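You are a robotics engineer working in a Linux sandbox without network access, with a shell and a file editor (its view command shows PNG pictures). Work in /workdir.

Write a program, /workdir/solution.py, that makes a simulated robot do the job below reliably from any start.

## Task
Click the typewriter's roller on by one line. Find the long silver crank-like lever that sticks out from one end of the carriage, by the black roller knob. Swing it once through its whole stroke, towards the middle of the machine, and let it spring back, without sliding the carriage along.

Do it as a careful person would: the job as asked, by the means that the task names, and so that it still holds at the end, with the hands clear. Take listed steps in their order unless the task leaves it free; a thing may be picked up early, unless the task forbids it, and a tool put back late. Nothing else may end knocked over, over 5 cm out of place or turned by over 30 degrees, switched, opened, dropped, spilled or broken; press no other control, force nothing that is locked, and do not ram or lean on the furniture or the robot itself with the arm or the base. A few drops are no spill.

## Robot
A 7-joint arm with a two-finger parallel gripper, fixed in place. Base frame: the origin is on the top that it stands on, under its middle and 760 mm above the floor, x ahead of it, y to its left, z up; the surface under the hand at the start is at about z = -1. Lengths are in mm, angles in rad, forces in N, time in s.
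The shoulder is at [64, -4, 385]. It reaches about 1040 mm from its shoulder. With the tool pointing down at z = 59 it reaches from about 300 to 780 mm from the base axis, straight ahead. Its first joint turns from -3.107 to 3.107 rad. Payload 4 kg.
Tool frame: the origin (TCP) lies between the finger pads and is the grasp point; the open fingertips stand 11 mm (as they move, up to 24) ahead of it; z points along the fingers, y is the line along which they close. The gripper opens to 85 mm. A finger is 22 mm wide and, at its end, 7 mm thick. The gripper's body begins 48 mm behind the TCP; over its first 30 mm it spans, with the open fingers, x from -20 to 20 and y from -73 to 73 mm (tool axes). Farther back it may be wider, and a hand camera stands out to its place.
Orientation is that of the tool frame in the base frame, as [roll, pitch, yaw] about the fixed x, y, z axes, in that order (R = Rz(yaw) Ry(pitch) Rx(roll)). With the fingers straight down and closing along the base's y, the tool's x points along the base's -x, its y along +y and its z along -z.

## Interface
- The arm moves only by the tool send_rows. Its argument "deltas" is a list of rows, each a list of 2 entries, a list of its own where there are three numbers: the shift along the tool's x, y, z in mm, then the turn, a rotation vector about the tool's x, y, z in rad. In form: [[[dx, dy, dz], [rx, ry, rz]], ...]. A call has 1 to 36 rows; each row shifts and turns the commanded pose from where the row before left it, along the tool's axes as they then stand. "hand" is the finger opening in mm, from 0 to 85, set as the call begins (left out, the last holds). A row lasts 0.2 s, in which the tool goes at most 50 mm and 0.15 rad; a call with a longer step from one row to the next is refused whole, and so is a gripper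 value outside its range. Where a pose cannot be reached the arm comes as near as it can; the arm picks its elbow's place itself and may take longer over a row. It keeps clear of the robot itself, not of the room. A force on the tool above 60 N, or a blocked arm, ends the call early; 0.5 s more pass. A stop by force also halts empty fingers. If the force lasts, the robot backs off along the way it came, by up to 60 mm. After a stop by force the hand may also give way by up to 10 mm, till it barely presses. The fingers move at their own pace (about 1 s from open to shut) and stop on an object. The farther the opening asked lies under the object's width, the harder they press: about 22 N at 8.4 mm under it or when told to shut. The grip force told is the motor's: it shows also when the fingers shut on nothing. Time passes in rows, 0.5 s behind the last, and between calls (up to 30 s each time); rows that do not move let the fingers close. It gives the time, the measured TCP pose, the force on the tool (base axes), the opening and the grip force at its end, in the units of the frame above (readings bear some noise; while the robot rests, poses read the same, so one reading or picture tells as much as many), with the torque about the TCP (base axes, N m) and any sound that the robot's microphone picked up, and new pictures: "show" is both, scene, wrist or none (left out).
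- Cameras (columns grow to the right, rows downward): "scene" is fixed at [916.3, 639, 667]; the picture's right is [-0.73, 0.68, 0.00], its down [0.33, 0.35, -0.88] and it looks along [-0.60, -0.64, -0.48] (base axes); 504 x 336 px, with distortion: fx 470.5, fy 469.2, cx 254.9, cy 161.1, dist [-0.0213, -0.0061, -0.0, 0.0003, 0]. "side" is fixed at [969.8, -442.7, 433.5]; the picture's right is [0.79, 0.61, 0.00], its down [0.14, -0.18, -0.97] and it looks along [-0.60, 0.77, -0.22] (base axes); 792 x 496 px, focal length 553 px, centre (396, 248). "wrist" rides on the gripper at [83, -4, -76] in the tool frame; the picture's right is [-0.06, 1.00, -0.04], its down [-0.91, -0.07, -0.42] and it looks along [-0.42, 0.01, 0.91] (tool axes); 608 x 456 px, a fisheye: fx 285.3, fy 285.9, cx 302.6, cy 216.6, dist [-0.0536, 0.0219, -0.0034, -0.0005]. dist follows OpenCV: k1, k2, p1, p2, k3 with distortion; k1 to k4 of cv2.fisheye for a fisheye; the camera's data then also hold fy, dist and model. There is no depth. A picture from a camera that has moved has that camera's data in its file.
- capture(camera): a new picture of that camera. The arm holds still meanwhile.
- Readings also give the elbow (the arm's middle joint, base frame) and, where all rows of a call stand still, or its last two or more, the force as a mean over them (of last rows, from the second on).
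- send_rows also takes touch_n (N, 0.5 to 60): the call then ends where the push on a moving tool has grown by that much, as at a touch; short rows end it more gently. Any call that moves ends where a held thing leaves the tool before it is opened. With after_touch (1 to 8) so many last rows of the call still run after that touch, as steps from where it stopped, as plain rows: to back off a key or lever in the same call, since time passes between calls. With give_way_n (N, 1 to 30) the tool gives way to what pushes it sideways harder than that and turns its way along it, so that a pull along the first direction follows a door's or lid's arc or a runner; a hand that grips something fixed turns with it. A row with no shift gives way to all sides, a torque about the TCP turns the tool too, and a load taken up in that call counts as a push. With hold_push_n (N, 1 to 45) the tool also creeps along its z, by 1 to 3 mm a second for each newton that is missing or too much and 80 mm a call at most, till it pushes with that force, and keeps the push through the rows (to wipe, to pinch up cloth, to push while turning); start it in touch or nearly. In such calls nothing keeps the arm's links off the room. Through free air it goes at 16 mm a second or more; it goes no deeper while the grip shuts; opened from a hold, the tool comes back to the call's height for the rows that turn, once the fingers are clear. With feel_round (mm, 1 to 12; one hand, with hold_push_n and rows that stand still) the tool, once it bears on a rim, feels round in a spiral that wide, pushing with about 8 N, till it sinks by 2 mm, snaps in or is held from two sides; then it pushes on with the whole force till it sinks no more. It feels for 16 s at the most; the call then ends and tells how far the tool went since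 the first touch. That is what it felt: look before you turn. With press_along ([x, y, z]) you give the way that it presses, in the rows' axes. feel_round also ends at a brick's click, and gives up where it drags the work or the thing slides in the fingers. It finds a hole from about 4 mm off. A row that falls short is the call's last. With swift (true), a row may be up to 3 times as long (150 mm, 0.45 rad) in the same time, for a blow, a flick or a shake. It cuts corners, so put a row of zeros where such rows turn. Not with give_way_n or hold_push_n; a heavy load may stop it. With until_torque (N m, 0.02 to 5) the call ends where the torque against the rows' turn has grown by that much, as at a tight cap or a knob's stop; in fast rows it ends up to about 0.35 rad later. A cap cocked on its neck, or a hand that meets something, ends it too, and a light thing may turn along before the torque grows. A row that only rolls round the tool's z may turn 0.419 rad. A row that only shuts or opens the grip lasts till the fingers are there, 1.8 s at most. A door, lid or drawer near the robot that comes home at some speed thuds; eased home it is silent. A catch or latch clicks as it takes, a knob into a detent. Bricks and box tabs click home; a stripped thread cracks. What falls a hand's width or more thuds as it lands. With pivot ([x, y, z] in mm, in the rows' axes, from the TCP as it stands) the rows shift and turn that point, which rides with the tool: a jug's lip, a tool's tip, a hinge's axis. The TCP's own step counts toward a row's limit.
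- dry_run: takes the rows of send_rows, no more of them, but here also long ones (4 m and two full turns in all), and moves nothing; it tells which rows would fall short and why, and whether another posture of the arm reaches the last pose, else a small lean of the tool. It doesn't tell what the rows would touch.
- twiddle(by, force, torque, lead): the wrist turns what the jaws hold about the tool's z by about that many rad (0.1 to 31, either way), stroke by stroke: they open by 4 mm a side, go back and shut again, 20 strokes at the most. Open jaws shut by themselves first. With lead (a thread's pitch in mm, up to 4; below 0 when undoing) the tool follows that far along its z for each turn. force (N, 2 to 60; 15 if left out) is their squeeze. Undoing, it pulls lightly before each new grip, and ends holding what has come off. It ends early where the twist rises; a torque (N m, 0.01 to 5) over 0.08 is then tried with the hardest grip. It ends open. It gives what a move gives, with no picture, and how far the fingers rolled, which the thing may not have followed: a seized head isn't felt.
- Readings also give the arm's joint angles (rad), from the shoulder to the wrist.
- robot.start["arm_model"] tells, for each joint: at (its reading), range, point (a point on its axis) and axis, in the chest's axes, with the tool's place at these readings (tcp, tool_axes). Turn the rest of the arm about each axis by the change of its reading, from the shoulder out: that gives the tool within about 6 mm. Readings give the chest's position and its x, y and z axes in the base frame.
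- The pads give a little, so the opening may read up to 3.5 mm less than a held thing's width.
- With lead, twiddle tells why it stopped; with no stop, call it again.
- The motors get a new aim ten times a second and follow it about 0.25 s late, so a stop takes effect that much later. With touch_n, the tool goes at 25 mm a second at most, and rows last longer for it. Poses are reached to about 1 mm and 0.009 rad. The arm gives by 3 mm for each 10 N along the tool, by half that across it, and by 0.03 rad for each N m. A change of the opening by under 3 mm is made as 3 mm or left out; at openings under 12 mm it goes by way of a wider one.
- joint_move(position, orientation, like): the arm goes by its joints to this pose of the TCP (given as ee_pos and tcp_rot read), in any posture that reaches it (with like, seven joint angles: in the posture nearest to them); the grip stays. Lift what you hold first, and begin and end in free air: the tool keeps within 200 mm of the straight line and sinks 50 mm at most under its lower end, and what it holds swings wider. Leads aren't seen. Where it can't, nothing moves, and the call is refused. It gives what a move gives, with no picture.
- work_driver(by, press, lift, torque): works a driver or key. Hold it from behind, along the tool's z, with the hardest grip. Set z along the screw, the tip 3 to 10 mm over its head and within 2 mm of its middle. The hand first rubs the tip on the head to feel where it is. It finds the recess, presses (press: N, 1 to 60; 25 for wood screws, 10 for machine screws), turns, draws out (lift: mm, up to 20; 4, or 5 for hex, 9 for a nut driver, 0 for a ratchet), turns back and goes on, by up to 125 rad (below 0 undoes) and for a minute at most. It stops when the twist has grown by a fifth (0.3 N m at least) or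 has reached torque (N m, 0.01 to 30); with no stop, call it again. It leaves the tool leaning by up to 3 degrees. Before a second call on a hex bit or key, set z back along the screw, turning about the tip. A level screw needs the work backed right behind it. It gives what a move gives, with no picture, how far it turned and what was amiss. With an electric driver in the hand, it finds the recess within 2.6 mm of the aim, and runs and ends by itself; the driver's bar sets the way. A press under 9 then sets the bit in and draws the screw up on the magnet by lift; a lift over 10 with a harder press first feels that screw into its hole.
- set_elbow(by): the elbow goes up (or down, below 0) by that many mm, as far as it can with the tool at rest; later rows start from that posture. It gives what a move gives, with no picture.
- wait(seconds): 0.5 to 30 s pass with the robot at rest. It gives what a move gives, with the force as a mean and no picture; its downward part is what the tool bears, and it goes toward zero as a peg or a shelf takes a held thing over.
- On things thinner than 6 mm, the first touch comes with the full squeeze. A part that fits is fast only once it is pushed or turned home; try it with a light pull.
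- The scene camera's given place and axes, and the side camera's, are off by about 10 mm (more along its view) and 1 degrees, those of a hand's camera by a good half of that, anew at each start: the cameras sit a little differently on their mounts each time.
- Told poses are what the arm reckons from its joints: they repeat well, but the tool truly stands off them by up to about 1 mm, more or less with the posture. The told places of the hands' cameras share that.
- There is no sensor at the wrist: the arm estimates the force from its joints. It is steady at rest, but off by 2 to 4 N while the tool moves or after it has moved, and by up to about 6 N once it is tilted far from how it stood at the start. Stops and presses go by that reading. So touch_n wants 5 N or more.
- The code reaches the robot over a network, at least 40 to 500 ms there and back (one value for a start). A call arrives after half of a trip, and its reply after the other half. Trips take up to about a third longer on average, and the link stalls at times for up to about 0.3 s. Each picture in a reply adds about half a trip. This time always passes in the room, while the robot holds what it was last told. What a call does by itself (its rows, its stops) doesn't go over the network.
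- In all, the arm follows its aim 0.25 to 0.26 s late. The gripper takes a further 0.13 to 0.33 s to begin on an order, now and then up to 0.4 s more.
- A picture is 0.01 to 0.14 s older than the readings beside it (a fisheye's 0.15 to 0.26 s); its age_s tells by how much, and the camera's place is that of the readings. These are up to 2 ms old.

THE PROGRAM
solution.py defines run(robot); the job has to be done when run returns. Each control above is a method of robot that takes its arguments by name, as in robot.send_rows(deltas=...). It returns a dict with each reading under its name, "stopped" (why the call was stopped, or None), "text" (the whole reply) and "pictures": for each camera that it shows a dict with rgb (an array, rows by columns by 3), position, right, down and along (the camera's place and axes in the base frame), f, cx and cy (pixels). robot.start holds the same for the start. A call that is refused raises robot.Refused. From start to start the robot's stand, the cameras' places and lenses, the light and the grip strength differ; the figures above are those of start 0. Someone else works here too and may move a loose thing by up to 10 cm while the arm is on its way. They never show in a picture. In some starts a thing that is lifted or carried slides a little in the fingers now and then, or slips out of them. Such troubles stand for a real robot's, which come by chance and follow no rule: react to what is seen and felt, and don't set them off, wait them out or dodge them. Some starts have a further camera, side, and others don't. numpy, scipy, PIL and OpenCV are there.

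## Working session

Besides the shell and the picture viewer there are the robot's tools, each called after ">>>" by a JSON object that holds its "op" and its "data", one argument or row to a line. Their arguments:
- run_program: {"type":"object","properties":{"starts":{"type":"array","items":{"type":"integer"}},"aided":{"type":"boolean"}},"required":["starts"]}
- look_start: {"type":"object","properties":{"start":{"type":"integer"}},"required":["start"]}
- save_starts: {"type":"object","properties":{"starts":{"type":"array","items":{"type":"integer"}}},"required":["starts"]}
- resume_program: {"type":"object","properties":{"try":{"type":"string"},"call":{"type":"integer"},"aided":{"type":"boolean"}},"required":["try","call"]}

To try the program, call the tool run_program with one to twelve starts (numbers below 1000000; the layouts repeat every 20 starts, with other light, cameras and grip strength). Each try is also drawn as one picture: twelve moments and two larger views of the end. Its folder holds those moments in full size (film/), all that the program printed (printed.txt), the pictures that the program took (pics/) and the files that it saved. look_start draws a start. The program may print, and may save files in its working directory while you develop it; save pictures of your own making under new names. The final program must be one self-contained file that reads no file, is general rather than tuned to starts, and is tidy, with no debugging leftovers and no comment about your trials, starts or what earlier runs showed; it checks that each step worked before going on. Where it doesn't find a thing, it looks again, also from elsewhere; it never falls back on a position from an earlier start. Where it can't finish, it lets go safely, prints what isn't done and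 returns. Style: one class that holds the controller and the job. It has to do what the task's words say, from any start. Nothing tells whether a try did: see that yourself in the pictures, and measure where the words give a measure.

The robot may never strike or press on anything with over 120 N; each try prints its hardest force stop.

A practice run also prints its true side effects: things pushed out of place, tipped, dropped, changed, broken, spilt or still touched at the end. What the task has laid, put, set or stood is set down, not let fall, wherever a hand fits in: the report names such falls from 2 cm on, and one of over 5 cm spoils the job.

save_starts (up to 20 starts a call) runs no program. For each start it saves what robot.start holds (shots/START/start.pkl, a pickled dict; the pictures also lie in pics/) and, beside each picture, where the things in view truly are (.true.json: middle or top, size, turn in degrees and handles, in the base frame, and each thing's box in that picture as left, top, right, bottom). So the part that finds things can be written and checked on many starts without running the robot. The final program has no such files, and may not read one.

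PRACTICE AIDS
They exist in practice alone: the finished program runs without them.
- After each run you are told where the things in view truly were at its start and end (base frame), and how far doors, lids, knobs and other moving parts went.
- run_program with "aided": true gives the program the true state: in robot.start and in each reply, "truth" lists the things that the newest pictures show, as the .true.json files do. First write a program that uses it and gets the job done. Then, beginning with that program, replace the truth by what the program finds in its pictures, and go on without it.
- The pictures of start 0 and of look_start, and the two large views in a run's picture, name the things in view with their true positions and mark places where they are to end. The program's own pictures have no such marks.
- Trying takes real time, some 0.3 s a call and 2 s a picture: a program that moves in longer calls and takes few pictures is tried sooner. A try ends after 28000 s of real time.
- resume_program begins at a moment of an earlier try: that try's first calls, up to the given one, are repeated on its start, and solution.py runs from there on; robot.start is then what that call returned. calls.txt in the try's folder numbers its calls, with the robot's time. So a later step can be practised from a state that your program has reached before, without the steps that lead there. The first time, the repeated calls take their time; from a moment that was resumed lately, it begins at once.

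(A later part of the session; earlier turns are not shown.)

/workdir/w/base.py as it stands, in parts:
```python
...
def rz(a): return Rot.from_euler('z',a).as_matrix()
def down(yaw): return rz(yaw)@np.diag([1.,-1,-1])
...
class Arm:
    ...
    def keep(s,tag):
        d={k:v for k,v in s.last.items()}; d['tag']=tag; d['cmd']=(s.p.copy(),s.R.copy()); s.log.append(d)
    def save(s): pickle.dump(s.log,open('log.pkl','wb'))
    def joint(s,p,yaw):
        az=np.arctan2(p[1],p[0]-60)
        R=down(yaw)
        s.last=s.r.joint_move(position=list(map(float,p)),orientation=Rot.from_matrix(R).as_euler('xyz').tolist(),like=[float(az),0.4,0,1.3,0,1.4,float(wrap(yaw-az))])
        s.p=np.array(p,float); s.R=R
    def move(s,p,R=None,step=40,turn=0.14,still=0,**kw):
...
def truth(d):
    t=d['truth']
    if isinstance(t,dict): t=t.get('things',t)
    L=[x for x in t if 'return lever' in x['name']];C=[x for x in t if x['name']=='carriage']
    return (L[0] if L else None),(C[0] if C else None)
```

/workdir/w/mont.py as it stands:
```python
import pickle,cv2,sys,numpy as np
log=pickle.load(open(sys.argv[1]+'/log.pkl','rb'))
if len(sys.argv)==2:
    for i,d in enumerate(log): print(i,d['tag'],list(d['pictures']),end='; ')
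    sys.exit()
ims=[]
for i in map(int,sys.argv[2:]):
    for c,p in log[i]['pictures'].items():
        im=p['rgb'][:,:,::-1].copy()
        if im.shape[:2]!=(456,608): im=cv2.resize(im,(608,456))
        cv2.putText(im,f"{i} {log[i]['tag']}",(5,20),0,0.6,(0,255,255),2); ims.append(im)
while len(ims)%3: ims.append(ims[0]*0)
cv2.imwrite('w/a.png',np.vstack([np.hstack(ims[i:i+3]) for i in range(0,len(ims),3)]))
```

View /workdir/w/a.png

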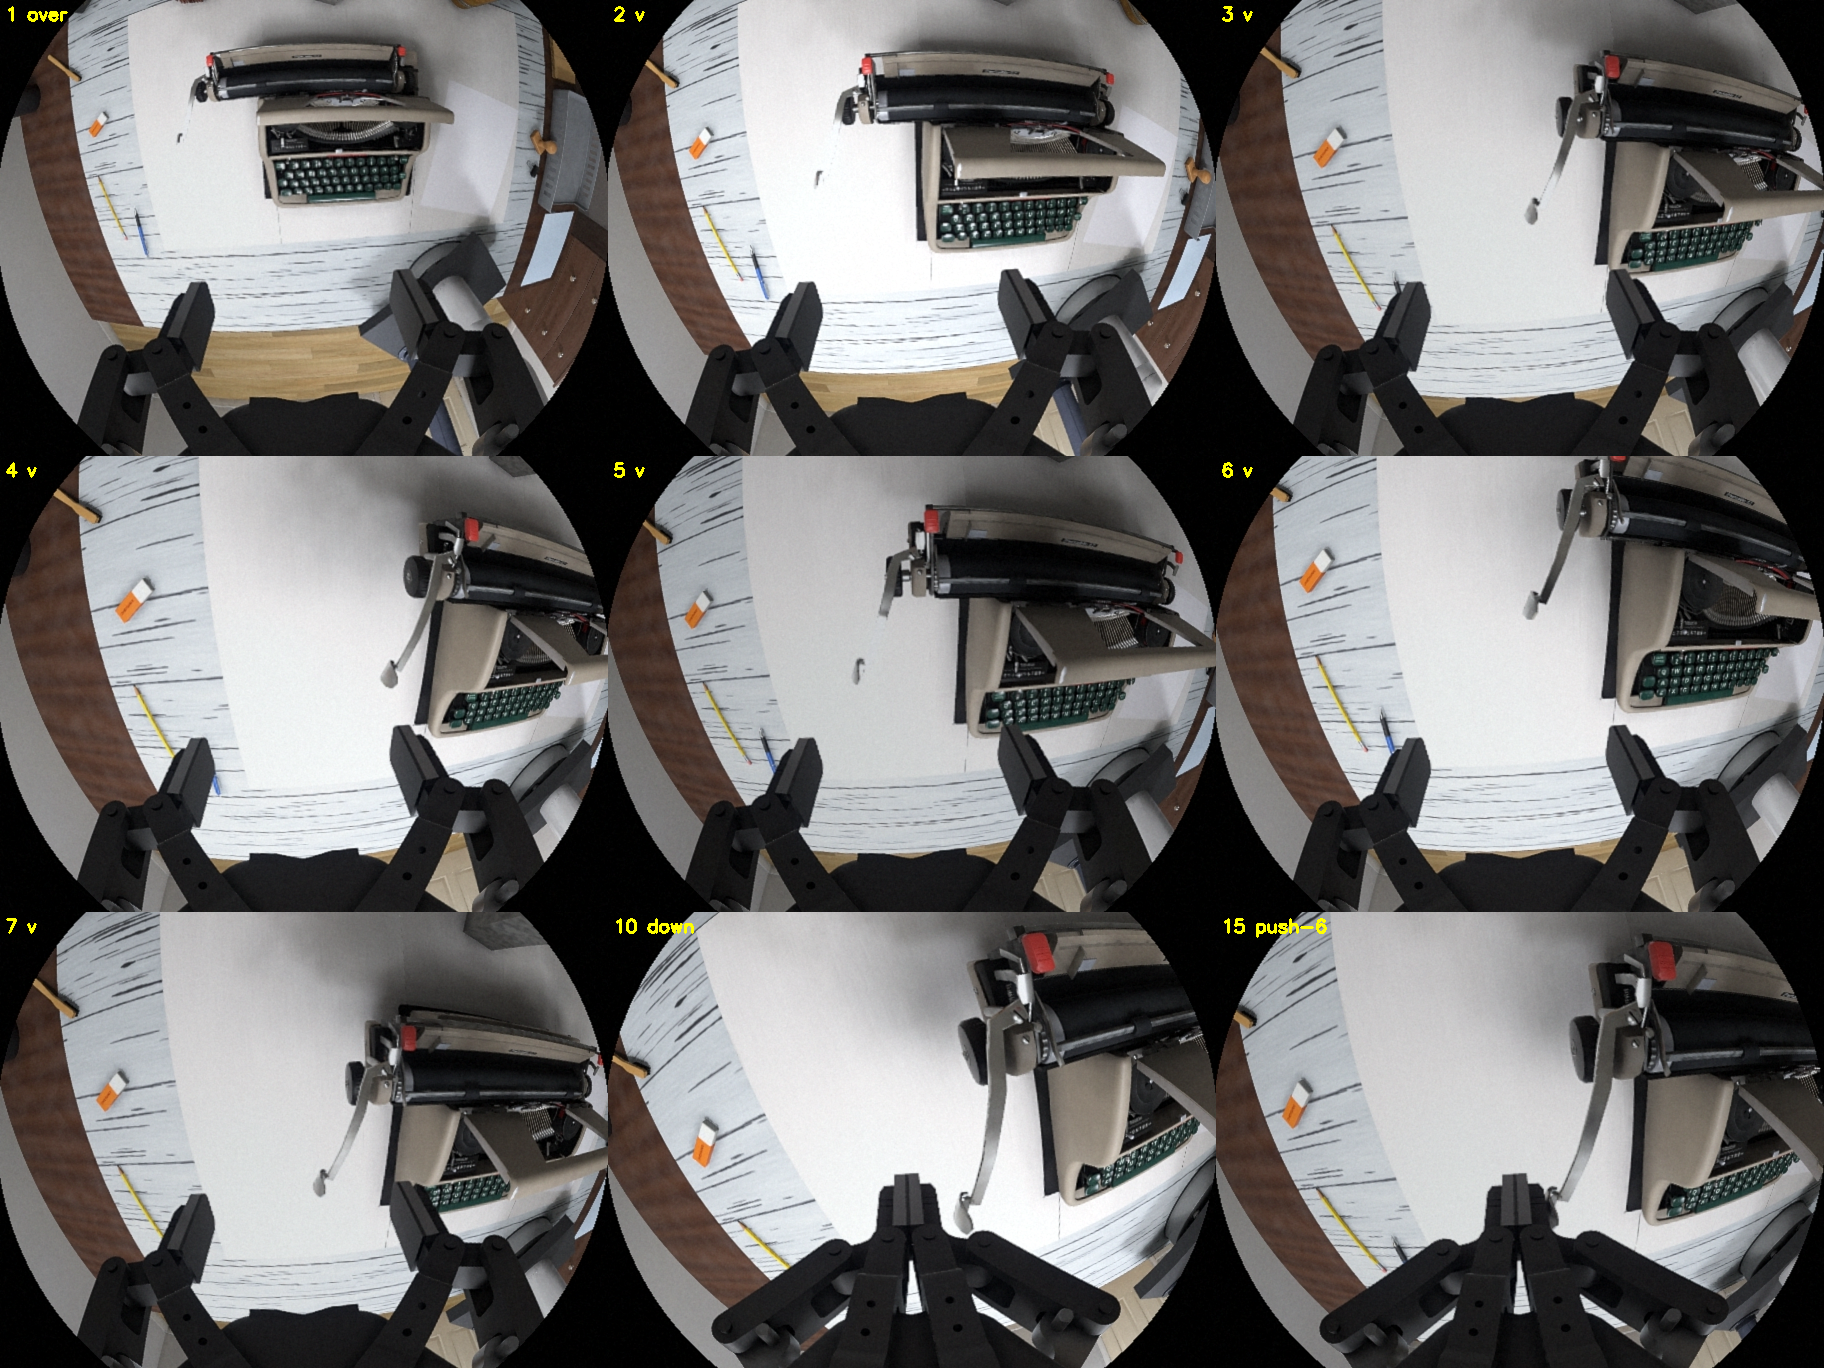

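```bash
cd /workdir; cat > w/exp2.py <<'E'
def run(robot):
    a=Arm(robot); a.keep('start')
    L,C=truth(robot.start)
    yaw=np.arctan2(C['axis'][1],C['axis'][0]); P=np.array(L['pivot']); T=lambda q:P+rz(yaw)@np.array(q,float)
    w=robot.start['pictures']['wrist']; cam=a.R.T@(w['position']-a.p)
    try:
        a.joint(T([120,-120,300]),yaw+np.pi/2)
        a.move(a.p,still=2,show='wrist');a.keep('over')
        for c,yw,tx,ty in [((60,-30,250),0,0,0),((-20,-20,170),0,0,0),((-90,-20,160),45,0,0),((-110,-50,160),90,0,0),((-80,-110,160),130,0,0),((-130,-40,110),90,0,-20),((-150,-40,60),90,0,-45),((-130,-40,130),90,0,-20),((-30,-40,170),90,0,20),((-30,-40,170),0,0,20),((-30,-50,160),0,0,0),((-80,-20,160),0,-20,0),((30,-20,200),-30,0,0),((10,-70,200),0,15,15)]:
            R=down(yaw+np.radians(90+yw))@Rot.from_euler('xy',[tx,ty],degrees=True).as_matrix()
            p=T(c)-R@cam
            q=rz(-yaw)@(p-P)
            if q[2]<55: print('skip',c,q); continue
            a.move(p,R,still=2,show='wrist');a.keep('v'); print(c,np.round(q),np.round(a.last['ee_pos']-a.p,1),a.last['wrist_force'])
    finally: a.save()
E
cat w/base.py w/exp2.py > solution.py; python3 -c "
exec(open('w/base.py').read())
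cam=np.array([83,-5,-77.]);al=np.array([-.42,0,.91])
for c,yw,tx,ty in [((60,-30,250),0,0,0),((-20,-20,170),0,0,0),((-90,-20,160),45,0,0),((-110,-50,160),90,0,0),((-80,-110,160),130,0,0),((-130,-40,110),90,0,-20),((-150,-40,60),90,0,-45),((-130,-40,130),90,0,-20),((-30,-40,170),90,0,20),((-30,-40,170),0,0,20),((-30,-50,160),0,0,0),((-80,-20,160),0,-20,0),((30,-20,200),-30,0,0),((10,-70,200),0,15,15)]:
    R=down(np.radians(90+yw))@Rot.from_euler('xy',[tx,ty],degrees=True).as_matrix()
    print(c,np.round(c-R@cam),np.round(R@al,2))
"
```

```text
(60, -30, 250) [  65. -113.  173.] [-0.   -0.42 -0.91]
(-20, -20, 170) [ -15. -103.   93.] [-0.   -0.42 -0.91]
(-90, -20, 160) [-28. -75.  83.] [ 0.3  -0.3  -0.91]
(-110, -50, 160) [-27. -45.  83.] [ 0.42 -0.   -0.91]
(-80, -110, 160) [-20. -53.  83.] [ 0.32  0.27 -0.91]
(-130, -40, 110) [-26. -35.  66.] [ 0.71 -0.   -0.71]
(-150, -40, 60) [-37. -35.  64.] [ 0.94 -0.   -0.35]
(-130, -40, 130) [-26. -35.  86.] [ 0.71 -0.   -0.71]
(-30, -40, 170) [ 22. -35.  69.] [ 0.08 -0.   -1.  ]
(-30, -40, 170) [-25. -92.  69.] [-0.   -0.08 -1.  ]
(-30, -50, 160) [ -25. -133.   83.] [-0.   -0.42 -0.91]
(-80, -20, 160) [ -49. -103.   89.] [ 0.31 -0.42 -0.86]
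(30, -20, 200) [ -7. -94. 123.] [-0.21 -0.36 -0.91]
(10, -70, 200) [  -5. -131.  105.] [-0.24 -0.18 -0.96]
```

>>> {"op": "run_program", "data": {
  "starts": [0],
  "aided": true
}}

```text
start 0: the program ran to its end; ended at 41 s after 16 calls; force stops 0; side effects: typewriter lid was changed; picture: runs/004_start0/film.png
truly, at the start (base frame, mm): carriage return lever middle [667.0, 69.0, 142.0], turned to -0.0 degrees (shut 0.0, open 30.0); carriage middle [592.0, -95.0, 103.0], slid to -59.0 (shut -102.0, open 101.0)
truly, at the end (base frame, mm): carriage return lever middle [667.0, 69.0, 142.0], turned to -0.0 degrees (shut 0.0, open 30.0); carriage middle [592.0, -95.0, 102.0], slid to -59.0 (shut -102.0, open 101.0); line spacing lever middle [670.0, 12.0, 129.0], turned to 0.0 degrees (shut 0.0, open 28.0); touch control lever middle [532.0, 18.0, 95.0], slid to 9.0 (shut 0.0, open 40.0); thin ribbon spool middle [562.0, -19.0, 112.0], turned to -0.0 degrees (shut 0.0, open 360.0); ribbon reverse lever middle [507.0, 35.0, 92.0], turned to -14.0 degrees (shut -14.0, open 14.0); carriage release lever middle [689.0, 0.0, 131.0], turned to -0.0 degrees (shut 0.0, open 16.0); line start margin stop middle [693.0, -14.0, 144.0], slid to 0.0 (shut 0.0, open 51.0); paper guide middle [664.0, -30.0, 129.0], slid to 12.0 (shut 0.0, open 30.0); backspace key middle [508.0, 52.0, 63.0], slid to -0.0 (shut 0.0, open 13.0); two key middle [493.0, 36.0, 63.0], slid to -0.0 (shut 0.0, open 13.0); paper bail middle [569.0, -79.0, 131.0], turned to -0.0 degrees (shut 0.0, open 70.0); letter q key middle [488.0, 54.0, 54.0], slid to -0.0 (shut 0.0, open 13.0); thin spool ribbon middle [548.0, -66.0, 106.0], turned to -0.0 degrees (shut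 0.0, open 10.0); ribbon cover lid middle [500.0, -89.0, 173.0], turned to 78.3 degrees (shut 0.0, open 89.0); shift lock key middle [488.0, 73.0, 47.0], slid to -0.0 (shut 0.0, open 13.0)
truly, parts that move: carriage return lever turns from 0 (shut) to 30 (open) degrees: -0 at the start, -0 to -0 on the way, -0 at the end; carriage slides from -102 (shut) to 101 (open) mm: -59 at the start, -59 to -59 on the way, -59 at the end; ribbon cover lid turns from 0 (shut) to 89 (open) degrees: 88.2 at the start, 78.3 to 88.2 on the way, 78.3 at the end; paper bail turns from 0 (shut) to 70 (open) degrees: -0 at the start, -0 to -0 on the way, -0 at the end; thin ribbon spool turns from 0 (shut) to 360 (open) degrees: -0 at the start, -0 to -0 on the way, -0 at the end; thin spool ribbon turns from 0 (shut) to 10 (open) degrees: -0 at the start, -0 to -0 on the way, -0 at the end; platen knob turns from 0 (shut) to 360 (open) degrees: 0 at the start, 0 to 0 on the way, 0 at the end; line start margin stop slides from 0 (shut) to 51 (open) mm: 0 at the start, 0 to 0 on the way, 0 at the end
(60, -30, 250) [  65. -113.  173.] [-0.3  0.4 -0.1] [-2.4, -3.0, -0.4]
(-20, -20, 170) [ -15. -103.   93.] [-0.3  0.1 -0.4] [-0.4, -1.5, 0.6]
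(-90, -20, 160) [-28. -75.  83.] [-0.1  0.4 -0.1] [-1.7, -0.7, 1.3]
(-110, -50, 160) [-27. -45.  83.] [-0.1 -0.2  0.3] [-0.7, -1.5, 0.5]
(-80, -110, 160) [-20. -53.  83.] [ 0.2 -0.   0.4] [-1.3, -0.6, 2.2]
(-130, -40, 110) [-26. -35.  66.] [ 0.   0.1 -0.5] [-1.7, -2.1, 1.6]
(-150, -40, 60) [-37. -35.  64.] [-6.5 -5.2  1.1] [-1.3, -1.3, -0.2]
(-130, -40, 130) [-26. -35.  86.] [-10.8 -10.7  -2.9] [1.8, -0.5, 0.2]
(-30, -40, 170) [ 21. -35.  69.] [ -5.3  -4.8 -17.8] [0.7, 0.0, 1.7]
(-30, -40, 170) [-25. -91.  69.] [-7.  -6.5 -3.7] [-0.8, -1.9, 1.3]
(-30, -50, 160) [ -25. -133.   83.] [-9.7 -9.3 -3.7] [-0.9, -2.4, 1.5]
(-80, -20, 160) [ -48. -103.   89.] [-12.  -12.3   2.8] [-1.2, -0.8, 2.8]
(30, -20, 200) [ -7. -94. 123.] [-18.5 -18.7 -11.9] [-2.6, -1.1, 1.4]
(10, -70, 200) [  -5. -130.  105.] [-14.6 -14.6 -11.4] [-0.8, -2.6, 0.6]
```

```bash
cd /workdir; d=$(ls -d runs/* | tail -1); echo $d; python3 w/mont.py $d 3 4 5 6 7 8 10 11 13
```

```text
runs/004_start0
```

View /workdir/w/a.png

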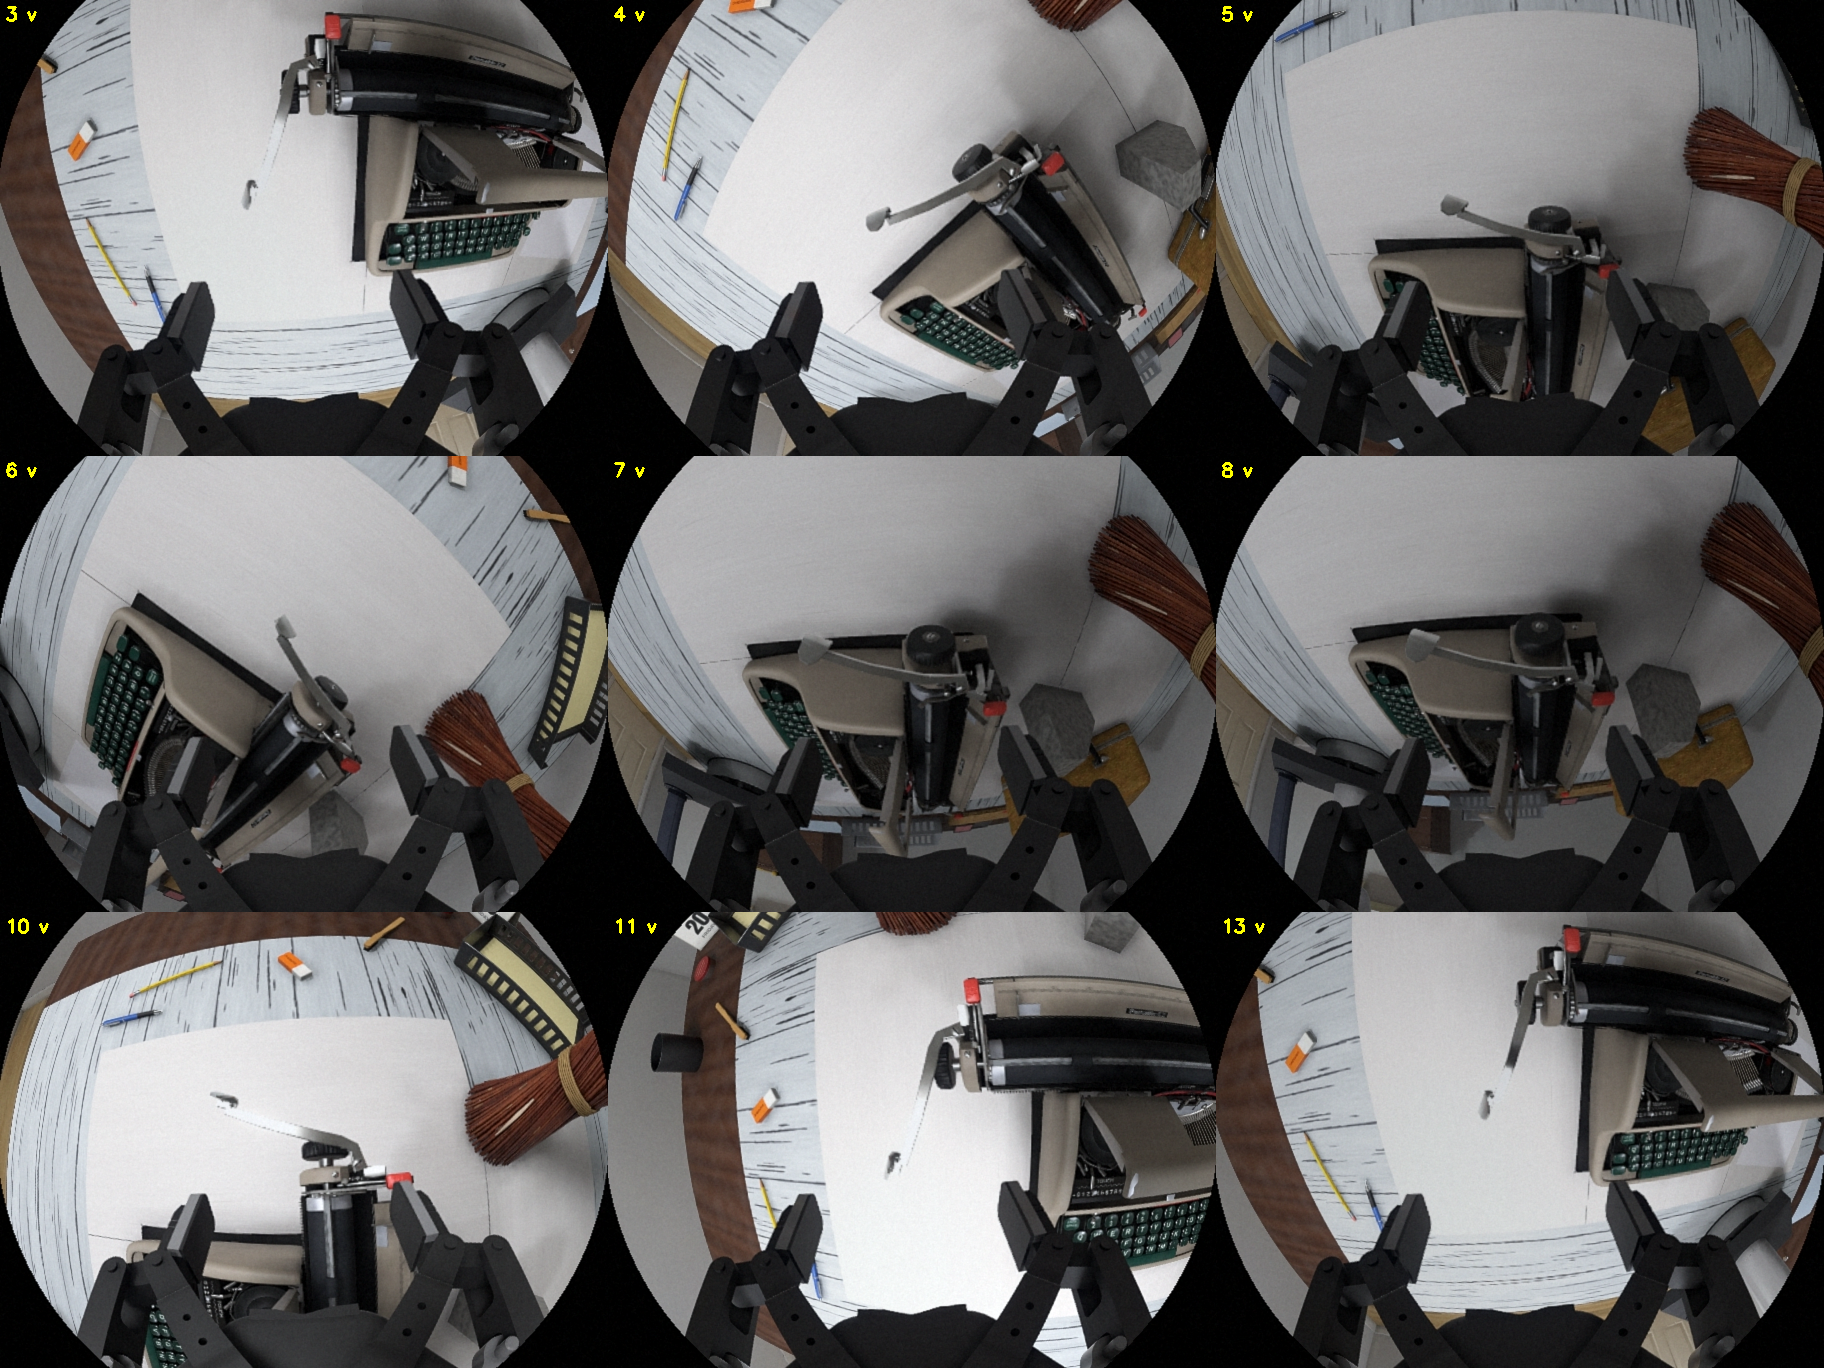

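```bash
cd /workdir; python3 -c "
import pickle,numpy as np
log=pickle.load(open('runs/003_start0/log.pkl','rb'))
for d in log:
    t={x['name']:x for x in d.get('truth',[])}
    print(d['tag'],d['t'] if 't' in d else '',[ (t[n].get('pivot',t[n]['centre']),t[n]['now']) for n in ['backspace key','thin ribbon spool','carriage return lever','carriage'] if n in t],t['carriage']['axis'])
print(log[-1].keys())
log=pickle.load(open('runs/004_start0/log.pkl','rb'))
print(log[8]['text'],log[8]['stopped'])
exec(open('w/base.py').read())
seen={}
for d in log[:8]:
    for x in d['truth']: seen[x['name']]=x
yaw=np.arctan2(-.728,-.686);P=np.array([683,14,138.])
for n,x in seen.items():
    f=lambda q:np.round(rz(-yaw)@(np.array(q)-P))
    print(n,f(x.get('centre',x.get('top'))),[f(h) for h in x.get('handles',[])],f(x['pivot']) if 'pivot' in x else '',x.get('size',''))
" | cut -c1-220
```

```text
start 0.0 [([683.0, 14.0, 138.0], -0.0), ([592.0, -95.0, 103.0], -59.0)] [-0.69, -0.73, 0.0]
over 11.0 [([562.0, -19.0, 97.0], -0.0), ([683.0, 14.0, 138.0], -0.0), ([592.0, -95.0, 103.0], -59.0)] [-0.69, -0.73, 0.0]
v 12.8 [([508.0, 52.0, 63.0], -0.0), ([562.0, -19.0, 97.0], -0.0), ([683.0, 14.0, 138.0], -0.0), ([592.0, -95.0, 103.0], -59.0)] [-0.69, -0.73, 0.0]
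v 14.7 [([508.0, 52.0, 63.0], -0.0), ([562.0, -19.0, 97.0], -0.0), ([683.0, 14.0, 138.0], -0.0), ([592.0, -95.0, 103.0], -59.0)] [-0.69, -0.73, 0.0]
v 16.2 [([508.0, 52.0, 63.0], -0.0), ([562.0, -19.0, 97.0], -0.0), ([683.0, 14.0, 138.0], -0.0), ([592.0, -95.0, 103.0], -59.0)] [-0.69, -0.73, 0.0]
v 17.9 [([508.0, 52.0, 63.0], -0.0), ([562.0, -19.0, 97.0], -0.0), ([683.0, 14.0, 138.0], -0.0), ([592.0, -95.0, 103.0], -59.0)] [-0.69, -0.73, 0.0]
v 19.3 [([508.0, 52.0, 63.0], -0.0), ([562.0, -19.0, 97.0], -0.0), ([683.0, 14.0, 138.0], -0.0), ([592.0, -95.0, 103.0], -59.0)] [-0.69, -0.73, 0.0]
v 21.0 [([508.0, 52.0, 63.0], -0.0), ([562.0, -19.0, 97.0], -0.0), ([683.0, 14.0, 138.0], -0.0), ([592.0, -95.0, 103.0], -59.0)] [-0.69, -0.73, 0.0]
closed 23.2 [([508.0, 52.0, 63.0], -0.0), ([562.0, -19.0, 97.0], -0.0), ([683.0, 14.0, 138.0], -0.0), ([592.0, -95.0, 103.0], -59.0)] [-0.69, -0.73, 0.0]
above 24.7 [([508.0, 52.0, 63.0], -0.0), ([562.0, -19.0, 97.0], -0.0), ([683.0, 14.0, 138.0], -0.0), ([592.0, -95.0, 103.0], -59.0)] [-0.69, -0.73, 0.0]
down 28.6 [([508.0, 52.0, 63.0], -0.0), ([562.0, -19.0, 97.0], -0.0), ([683.0, 14.0, 138.0], -0.0), ([592.0, -95.0, 103.0], -59.0)] [-0.69, -0.73, 0.0]
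push-10 30.6 [([508.0, 52.0, 63.0], -0.0), ([562.0, -19.0, 97.0], -0.0), ([683.0, 14.0, 138.0], -0.0), ([592.0, -95.0, 103.0], -59.0)] [-0.69, -0.73, 0.0]
side  [([508.0, 52.0, 63.0], -0.0), ([562.0, -19.0, 97.0], -0.0), ([683.0, 14.0, 138.0], -0.0), ([592.0, -95.0, 103.0], -59.0)] [-0.69, -0.73, 0.0]
scene  [([508.0, 52.0, 63.0], -0.0), ([562.0, -19.0, 97.0], -0.0), ([683.0, 14.0, 138.0], -0.0), ([592.0, -95.0, 103.0], -59.0)] [-0.69, -0.73, 0.0]
push-8 32.7 [([508.0, 52.0, 63.0], -0.0), ([561.0, -19.0, 97.0], -0.0), ([683.0, 14.0, 138.0], -0.0), ([592.0, -95.0, 102.0], -59.0)] [-0.69, -0.73, 0.0]
push-6 34.4 [([508.0, 52.0, 63.0], -0.0), ([561.0, -19.0, 97.0], -0.0), ([682.0, 13.0, 138.0], 0.8), ([591.0, -96.0, 102.0], -58.0)] [-0.69, -0.73, 0.0]
push-4 36.0 [([508.0, 52.0, 63.0], -0.0), ([561.0, -19.0, 97.0], -0.0), ([681.0, 12.0, 138.0], 1.1), ([589.0, -97.0, 102.0], -56.0)] [-0.69, -0.73, 0.0]
push-2 37.7 [([507.0, 52.0, 63.0], -0.0), ([561.0, -19.0, 97.0], -0.0), ([679.0, 10.0, 138.0], 1.9), ([588.0, -99.0, 102.0], -54.1)] [-0.69, -0.73, 0.0]
push0 39.4 [([507.0, 52.0, 63.0], -0.0), ([560.0, -19.0, 97.0], -0.0), ([678.0, 10.0, 138.0], 2.9), ([587.0, -100.0, 102.0], -52.7)] [-0.68, -0.73, 0.0]
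push4 41.2 [([507.0, 52.0, 63.0], -0.0), ([560.0, -19.0, 97.0], -0.0), ([674.0, 6.0, 138.0], 3.7), ([583.0, -103.0, 102.0], -47.6)] [-0.68, -0.73, 0.0]
push8 43.1 [([506.0, 52.0, 63.0], -0.0), ([560.0, -19.0, 97.0], -0.0), ([670.0, 3.0, 138.0], 4.1), ([579.0, -107.0, 102.0], -42.8)] [-0.68, -0.73, 0.0]
push12 45.0 [([506.0, 52.0, 63.0], -0.0), ([559.0, -19.0, 97.0], 0.0), ([665.0, -2.0, 138.0], 4.2), ([575.0, -112.0, 102.0], -36.1)] [-0.68, -0.73, 0.0]
push16 46.9 [([505.0, 52.0, 63.0], -0.0), ([559.0, -19.0, 97.0], 0.0), ([661.0, -6.0, 138.0], 4.7), ([571.0, -115.0, 102.0], -30.8)] [-0.68, -0.73, 0.0]
push18 48.5 [([505.0, 52.0, 63.0], -0.0), ([559.0, -19.0, 97.0], 0.0), ([659.0, -7.0, 138.0], 4.9), ([569.0, -117.0, 102.0], -28.2)] [-0.68, -0.73, 0.0]
push20 50.2 [([505.0, 52.0, 63.0], -0.0), ([558.0, -19.0, 97.0], 0.0), ([656.0, -11.0, 138.0], 4.2), ([565.0, -121.0, 102.0], -23.6)] [-0.68, -0.73, 0.0]
side  [([505.0, 52.0, 63.0], -0.0), ([558.0, -19.0, 97.0], 0.0), ([656.0, -11.0, 138.0], 4.2), ([565.0, -121.0, 102.0], -23.6)] [-0.68, -0.73, 0.0]
scene  [([504.0, 52.0, 63.0], -0.0), ([558.0, -19.0, 97.0], 0.0), ([656.0, -11.0, 138.0], 4.2), ([565.0, -121.0, 102.0], -23.6)] [-0.68, -0.73, 0.0]
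push21 52.0 [([504.0, 52.0, 63.0], -0.0), ([558.0, -19.0, 97.0], 0.0), ([655.0, -11.0, 138.0], 4.2), ([565.0, -121.0, 102.0], -22.6)] [-0.68, -0.73, 0.0]
push22 53.5 [([504.0, 52.0, 63.0], -0.0), ([558.0, -19.0, 97.0], 0.0), ([653.0, -12.0, 138.0], 4.1), ([563.0, -122.0, 102.0], -20.8)] [-0.68, -0.73, 0.0]
push23 55.1 [([504.0, 52.0, 63.0], -0.0), ([558.0, -19.0, 97.0], 0.0), ([652.0, -14.0, 138.0], 4.2), ([562.0, -124.0, 102.0], -19.3)] [-0.68, -0.74, 0.0]
push24 56.5 [([503.0, 51.0, 63.0], -0.0), ([557.0, -19.0, 97.0], 0.0), ([651.0, -15.0, 138.0], 4.0), ([561.0, -125.0, 102.0], -17.6)] [-0.68, -0.74, 0.0]
push25 58.0 [([503.0, 51.0, 63.0], -0.0), ([557.0, -19.0, 97.0], 0.0), ([649.0, -17.0, 138.0], 3.2), ([559.0, -127.0, 102.0], -15.0)] [-0.68, -0.74, 0.0]
push26 59.5 [([503.0, 51.0, 63.0], -0.0), ([557.0, -19.0, 97.0], 0.0), ([648.0, -17.0, 138.0], 3.4), ([558.0, -128.0, 102.0], -13.8)] [-0.68, -0.74, 0.0]
push27 60.9 [([503.0, 51.0, 63.0], -0.0), ([557.0, -19.0, 97.0], 0.0), ([646.0, -19.0, 138.0], 2.7), ([556.0, -129.0, 102.0], -11.7)] [-0.68, -0.74, 0.0]
push28 62.4 [([502.0, 51.0, 63.0], -0.0), ([556.0, -19.0, 97.0], 0.0), ([645.0, -20.0, 138.0], 2.6), ([555.0, -130.0, 102.0], -10.1)] [-0.68, -0.74, 0.0]
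push29 63.9 [([502.0, 51.0, 63.0], -0.0), ([556.0, -19.0, 97.0], 0.0), ([643.0, -22.0, 138.0], 2.1), ([553.0, -132.0, 102.0], -7.8)] [-0.68, -0.74, 0.0]
push30 65.4 [([502.0, 51.0, 63.0], -0.0), ([556.0, -19.0, 97.0], 0.0), ([642.0, -23.0, 138.0], 2.1), ([552.0, -133.0, 102.0], -6.5)] [-0.68, -0.74, 0.0]
push24 67.5 [([502.0, 51.0, 63.0], -0.0), ([556.0, -19.0, 97.0], 0.0), ([643.0, -22.0, 138.0], -0.0), ([553.0, -132.0, 102.0], -8.2)] [-0.68, -0.74, 0.0]
push16 69.7 [([502.0, 51.0, 63.0], -0.0), ([556.0, -19.0, 97.0], 0.0), ([643.0, -22.0, 138.0], -0.0), ([553.0, -132.0, 102.0], -8.2)] [-0.68, -0.74, 0.0]
push8 72.0 [([502.0, 51.0, 63.0], -0.0), ([556.0, -19.0, 97.0], 0.0), ([643.0, -22.0, 138.0], -0.0), ([553.0, -132.0, 102.0], -8.2)] [-0.68, -0.74, 0.0]
push0 74.3 [([502.0, 51.0, 63.0], -0.0), ([556.0, -19.0, 97.0], 0.0), ([643.0, -22.0, 138.0], -0.0), ([553.0, -132.0, 102.0], -8.2)] [-0.68, -0.74, 0.0]
push-8 76.5 [([502.0, 51.0, 63.0], -0.0), ([556.0, -19.0, 97.0], 0.0), ([643.0, -22.0, 138.0], -0.0), ([553.0, -132.0, 102.0], -8.2)] [-0.68, -0.74, 0.0]
push-16 78.8 [([502.0, 51.0, 63.0], -0.0), ([556.0, -19.0, 97.0], 0.0), ([643.0, -22.0, 138.0], -0.0), ([553.0, -132.0, 102.0], -8.2)] [-0.68, -0.74, 0.0]
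end 80.5 [([502.0, 51.0, 63.0], -0.0), ([556.0, -19.0, 97.0], 0.0), ([643.0, -22.0, 138.0], -0.0), ([553.0, -132.0, 102.0], -8.2)] [-0.68, -0.74, 0.0]
dict_keys(['stopped', 'text', 't', 'ee_pos', 'tcp_rot', 'wrist_force', 'mean force', 'moment', 'gripper_width', 'gripper_force', 'joint angles', 'elbow', "joints allow a turn about the tool's z of", 'chest position', 'ch
t: 24.8
ee_pos: [676.6, 59.3, 202.9]
tcp_rot: [-3.142, 0.462, 0.815]
wrist_force: [-1.3, -1.3, -0.2]
moment: [0.27, -0.12, -0.17]
gripper_width: 85.1
gripper_force: 0.0
joint angles: [0.218, 1.433, -0.182, 0.026, 0.468, 2.058, 0.681]
elbow: [468.2, 85.1, 444.3]
out of reach, approached as far as the arm can: row 2 (row 2: joint 4, 6 at its end (1 is at the shoulder); short by 3.0 mm and 0.105 rad)
joints allow a turn about the tool's z of: [3.665, -2.269]
chest position: [0.0, -0.0, 385.0]
chest axes: [[1.0, 0.0, 0.0], [0.0, 1.0, 0.0], [0.0, 0.0, 1.0]] None
carriage return lever [-29. -49.   4.] [array([-48., -80.,   7.])] [0. 0. 0.] 
carriage [142.   9. -35.] [array([  4., -18., -14.])]  
ribbon cover lid [200. -53.  37.] [array([200., -56.,  64.])] [200. -43. -18.] 
paper bail [146. -19.  -7.] [array([ 40., -20.,  -6.])] [141.   6. -15.] 
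thin ribbon spool [107. -65. -26.] [array([107., -65., -28.])] [107. -65. -41.] 
thin spool ribbon [151. -43. -32.] [] [120. -47. -33.] 
platen knob [141. -17. -28.] [array([-15., -17., -28.]), array([296., -17., -28.])] [141. -17. -28.] 
line start margin stop [14. 26.  6.] [array([13., 25., 10.])]  
paper guide [45. 16. -9.] [array([41., 18., -4.])]  
carriage release lever [ 6. 14. -7.] [array([ 6., 11.,  3.])] [  6.  18. -26.] 
ribbon carrier [200. -40. -36.] []  
line end margin stop [272.  28.   5.] [array([273.,  25.,  10.])]  
full spool ribbon [248. -42. -32.] [] [280. -48. -33.] 
paper release lever [276.  14.  -7.] [array([276.,  11.,   3.])] [276.  18. -26.] 
type basket [200. -69. -58.] []  
full ribbon spool [292. -66. -26.] [array([292., -66., -28.])] [292. -66. -41.] 
backspace key [  92. -153.  -75.] [array([  92., -154.,  -65.])]  
two key [ 114. -153.  -75.] [array([ 114., -155.,  -65.])]  
three key [ 133. -154.  -75.] [array([ 133., -155.,  -65.])]  
four key [ 151. -153.  -75.] [array([ 151., -154.,  -65.])]  
letter q key [ 105. -169.  -84.] [array([ 104., -174.,  -74.])]  
line spacing lever [10. -8. -8.] [array([10., -8., -5.])] [ 10.  -8. -22.] 
touch control lever [ 101. -113.  -43.] [array([ 101., -115.,  -40.])]  
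shift lock key [  91. -182.  -91.] [array([  93., -189.,  -83.])]  
```

```bash
cd /workdir; cat > w/geo.py <<'E'
import numpy as np,cv2,pickle
from scipy.spatial.transform import Rotation as Rot
from scipy.optimize import least_squares
def rz(a): return Rot.from_euler('z',a).as_matrix()
class Cam:
    def __init__(s,p):
        s.rgb=p['rgb']; s.c0=np.array(p['position'],float); s.R0=Rot.from_matrix(np.array([p['right'],p['down'],p['along']]).T).as_matrix()
        s.K=np.array([[p['f'],0,p['cx']],[0,p.get('fy',p['f']),p['cy']],[0,0,1.]]); s.fish=p.get('model')=='fisheye'; s.D=np.array(p.get('dist',np.zeros(5)),float)
        s.fix(np.zeros(6))
    def fix(s,e):
        s.c=s.c0+s.R0@e[:3]; s.R=s.R0@Rot.from_rotvec(e[3:6]).as_matrix(); return s
    def proj(s,X):
        X=np.asarray(X,float); q=(X-s.c)@s.R
        if s.fish:
            r=np.hypot(q[...,0],q[...,1])+1e-9; t=np.arctan2(r,q[...,2]); t2=t*t; k=s.D
            g=t*(1+t2*(k[0]+t2*(k[1]+t2*(k[2]+t2*k[3]))))/r
        else:
            r2=(q[...,0]**2+q[...,1]**2)/q[...,2]**2; g=(1+s.D[0]*r2+s.D[1]*r2*r2)/q[...,2]
        return np.stack([q[...,0]*g*s.K[0,0]+s.K[0,2],q[...,1]*g*s.K[1,1]+s.K[1,2]],-1)
    def loc(s,uv):
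        uv=np.asarray(uv,float).reshape(-1,1,2)
        n=(cv2.fisheye.undistortPoints(uv,s.K,s.D) if s.fish else cv2.undistortPoints(uv,s.K,s.D)).reshape(-1,2)
        d=np.c_[n,np.ones(len(n))]; return d/np.linalg.norm(d,axis=1)[:,None]
    def ray(s,uv): return s.loc(uv)@s.R.T
    def sample(s,X):
        m=s.proj(X).astype(np.float32); return cv2.remap(s.rgb,m[...,0],m[...,1],cv2.INTER_CUBIC)
def tri(cs,ds):
    A=np.zeros((3,3));b=np.zeros(3)
    for c,d in zip(cs,ds):
        M=np.eye(3)-np.outer(d,d);A+=M;b+=M@c
    return np.linalg.solve(A,b)
def calibrate(cams,verbose=True):
    sift=cv2.SIFT_create(contrastThreshold=0.02,enable_precise_upscale=True); F=[]
    for c in cams:
        g=cv2.cvtColor(c.rgb,cv2.COLOR_RGB2GRAY); m=np.zeros_like(g); cv2.circle(m,(int(c.K[0,2]),int(c.K[1,2])),280,255,-1); m[300:]=0
        k,d=sift.detectAndCompute(g,m); F.append((c.loc([x.pt for x in k]),d))
    M=[]
    for i in range(len(cams)):
        for j in range(i):
            if np.linalg.norm(cams[i].c0-cams[j].c0)<25: continue
            for a,b in cv2.BFMatcher().knnMatch(F[i][1],F[j][1],k=2):
                if a.distance<0.7*b.distance: M.append((i,j,F[i][0][a.queryIdx],F[j][0][a.trainIdx]))
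    I,J,A,B=map(np.array,zip(*M))
    def res(e):
        for c in cams:c.fix(e)
        C=np.array([c.c for c in cams]);R=np.array([c.R for c in cams])
        a=np.einsum('nij,nj->ni',R[I],A);b=np.einsum('nij,nj->ni',R[J],B);t=C[I]-C[J]
        na=np.cross(t,a);nb=np.cross(t,b)
        return 280*np.sum(na*b,1)/np.sqrt((na**2).sum(1)+(nb**2).sum(1))
    ok=np.abs(res(np.zeros(6)))<15
    I,J,A,B=I[ok],J[ok],A[ok],B[ok]
    e=np.zeros(6)
    for fs in(3,0.3):
        r=least_squares(lambda e:np.r_[res(e),e[:3]/5*.2,e[3:]/.01*.2],e,loss='cauchy',f_scale=fs,x_scale=[1,1,1,.003,.003,.003]); e=r.x
    q=res(e)
    if verbose: print(len(I),'med',np.median(np.abs(q)),e[:3].round(2),np.degrees(e[3:]).round(2),'sd',(np.sqrt(np.diag(np.linalg.inv(r.jac.T@r.jac)))*.3*[1,1,1,57,57,57]).round(2))
    return e
E
cat > w/t1.py <<'E'
from geo import *
log=pickle.load(open('runs/004_start0/log.pkl','rb'))
cams=[Cam(d['pictures']['wrist']) for d in log]
calibrate(cams[1:6]);calibrate(cams[1:9]);calibrate(cams[8:])
e=calibrate(cams[1:])
np.save('w/e0.npy',e)
yaw=np.arctan2(-.728,-.686);P=np.array([683,14,138.])
ims=[]
S=4
xs=np.arange(-80,40,1/S);ys=np.arange(45,-105,-1/S)
X,Y=np.meshgrid(xs,ys)
for i in [3,4,5,6,10,11,13,14]:
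    G=np.stack([X,Y,X*0+3],-1)@rz(yaw).T+P
    im=cams[i].sample(G)[:,:,::-1].copy()
    for x in range(-80,40,10):
        for y in range(-100,45,10): cv2.circle(im,((x+80)*S,(45-y)*S),1 if (x or y) else 3,(0,255,0) if (x%50 or y%50) else (0,0,255),-1)
    ims.append(im)
cv2.imwrite('w/a.png',np.vstack([np.hstack(ims[:4]),np.hstack(ims[4:])]))
E
python3 w/t1.py
```

```text
393 med 0.2360153359262425 [  4.66 -42.45  88.33] [ 0.04 -0.31 -0.43] sd [ 1.7  15.35 34.38  0.08  0.07  0.1 ]
630 med 0.298353771190701 [  9.04   2.99 -11.18] [-0.08 -0.36 -0.45] sd [0.26 0.41 0.86 0.05 0.04 0.07]
1040 med 0.2269778349474995 [  9.12   3.16 -12.2 ] [-0.07 -0.34 -0.53] sd [0.17 0.16 0.25 0.02 0.02 0.03]
3339 med 0.2593475524782919 [  8.68   2.76 -11.07] [-0.09 -0.32 -0.5 ] sd [0.08 0.09 0.14 0.01 0.01 0.01]
```

View /workdir/w/a.png

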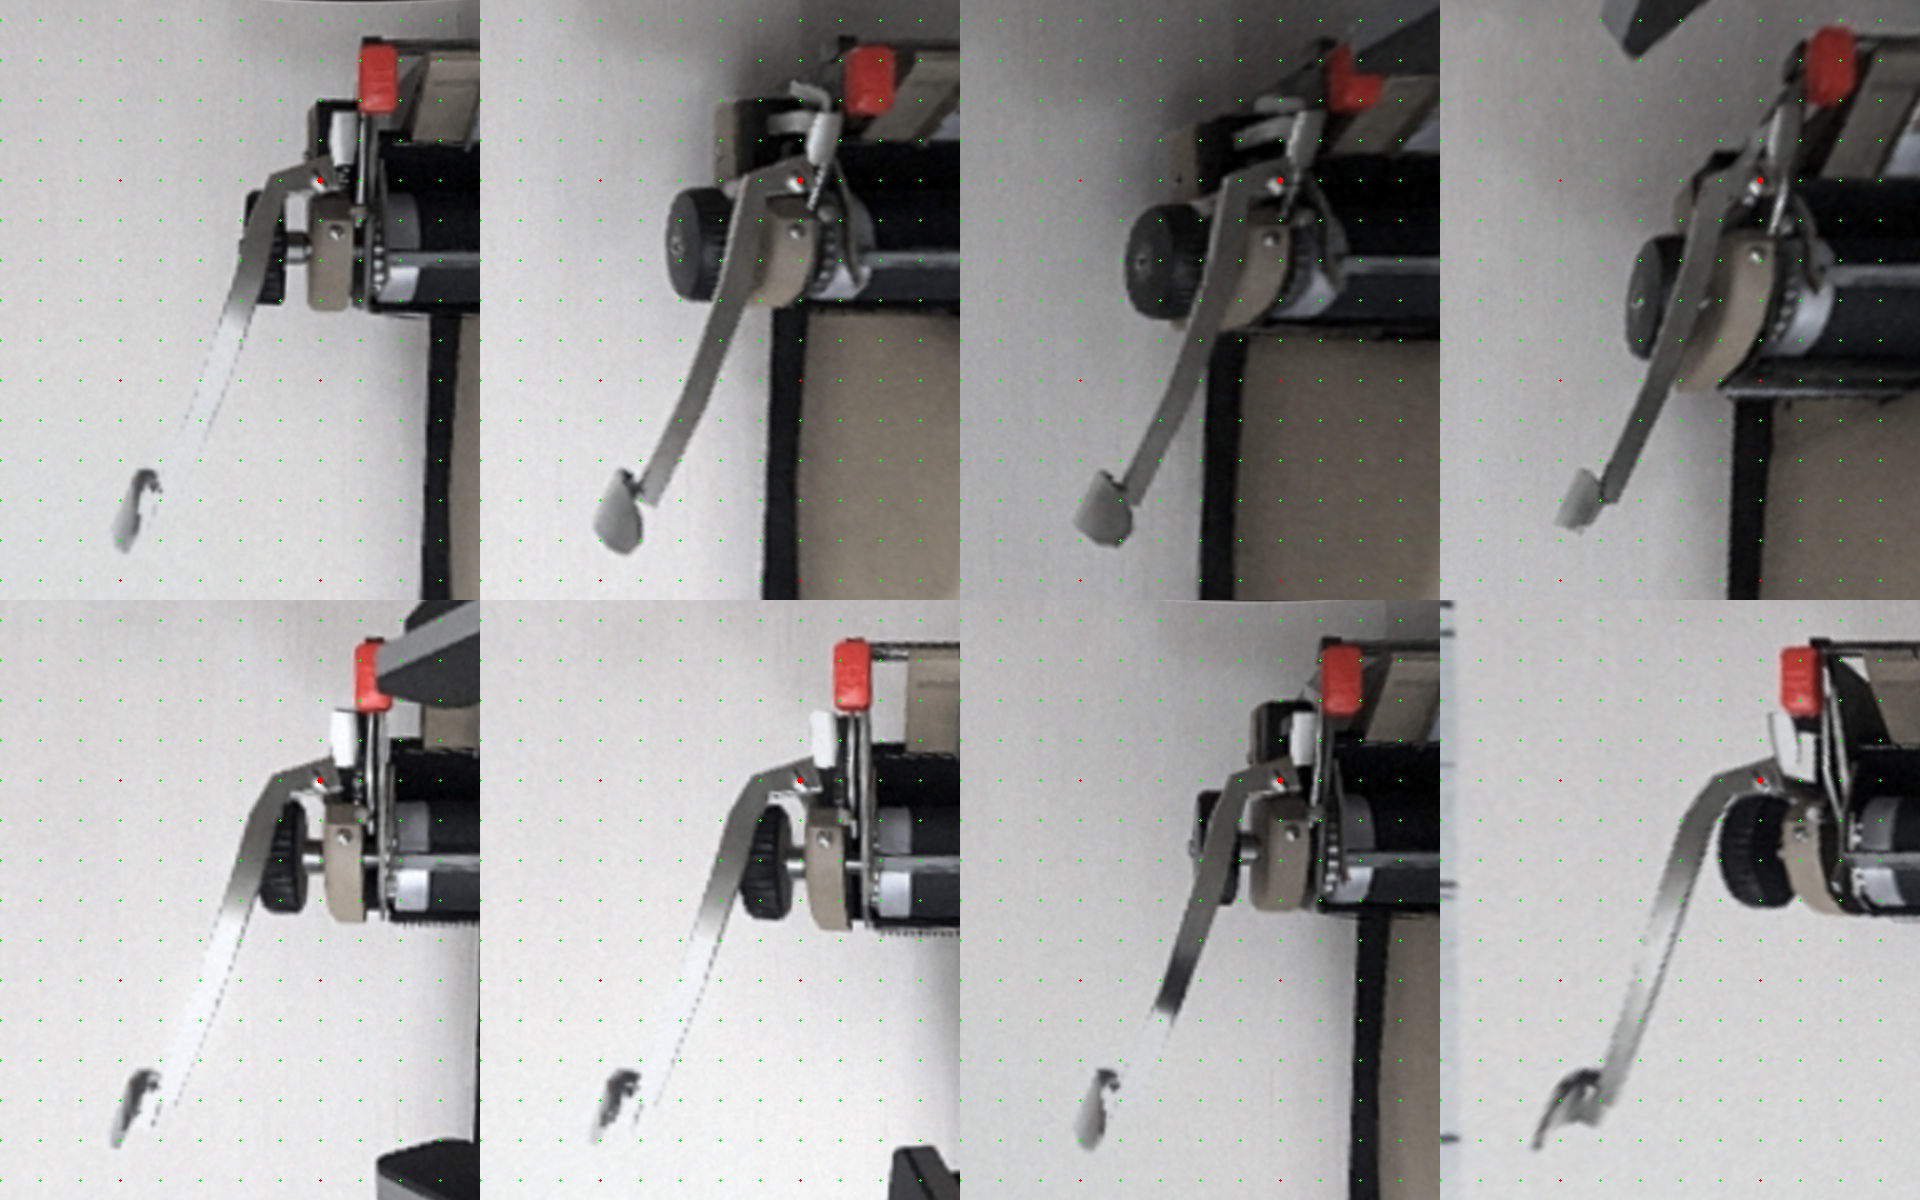

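```bash
cd /workdir; cat > w/t2.py <<'E'
from geo import *
log=pickle.load(open('runs/004_start0/log.pkl','rb'))
e=np.load('w/e0.npy')
cams=[Cam(d['pictures']['wrist']).fix(e) for d in log]
log3=pickle.load(open('runs/003_start0/log.pkl','rb'))
c3=[Cam(d['pictures']['wrist']).fix(e) for d in log3[:12]]
yaw=np.arctan2(-.728,-.686);P=np.array([683,14,138.])
S=6
a=np.radians(20.4); u=np.array([-np.sin(a),-np.cos(a),0]); n=np.array([np.cos(a),-np.sin(a),0]); o=np.array([-27.5,-50,0]);z=np.array([0,0,1.])
ims=[]
for c,v,off in [(cams[7],z,0),(cams[8],z,0),(c3[4],z,0),(cams[5],z,0),(cams[13],n,5),(cams[11],n,5),(c3[10],n,5),(c3[3],n,5)]:
    ss=np.arange(-60,60,1/S);ts=np.arange(25,-25,-1/S);A,B=np.meshgrid(ss,ts)
    G=(o+off*z+A[...,None]*u+B[...,None]*v)@rz(yaw).T+P
    im=c.sample(G)[:,:,::-1].copy(); im=np.clip(im*(230/np.percentile(im,98)),0,255).astype(np.uint8)
    for x in range(-60,60,5):
        for y in range(-25,25,5): cv2.circle(im,((x+60)*S,(25-y)*S),1 if (x or y) else 3,(0,255,0) if (x%20 and y%20) else (0,0,255),-1)
    ims.append(im)
top=np.vstack([np.hstack(ims[i:i+2]) for i in range(0,8,2)])
ims=[];S=3
for c in [cams[3],c3[5],c3[2],c3[6]]:
    X,Y=np.meshgrid(np.arange(20,140,1/S),np.arange(0,-100,-1/S))
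    im=c.sample(np.stack([X,Y,X*0+72],-1)@rz(yaw).T+P)[:,:,::-1].copy()
    for x in range(20,140,10):
        for y in range(-100,0,10): cv2.circle(im,((x-20)*S,(-y)*S),1,(0,255,0) if (x%50 and y%50) else (0,0,255),-1)
    ims.append(im)
cv2.imwrite('w/a.png',np.vstack([top,np.hstack(ims)]))
E
python3 w/t2.py
```

```text
(no output)
```

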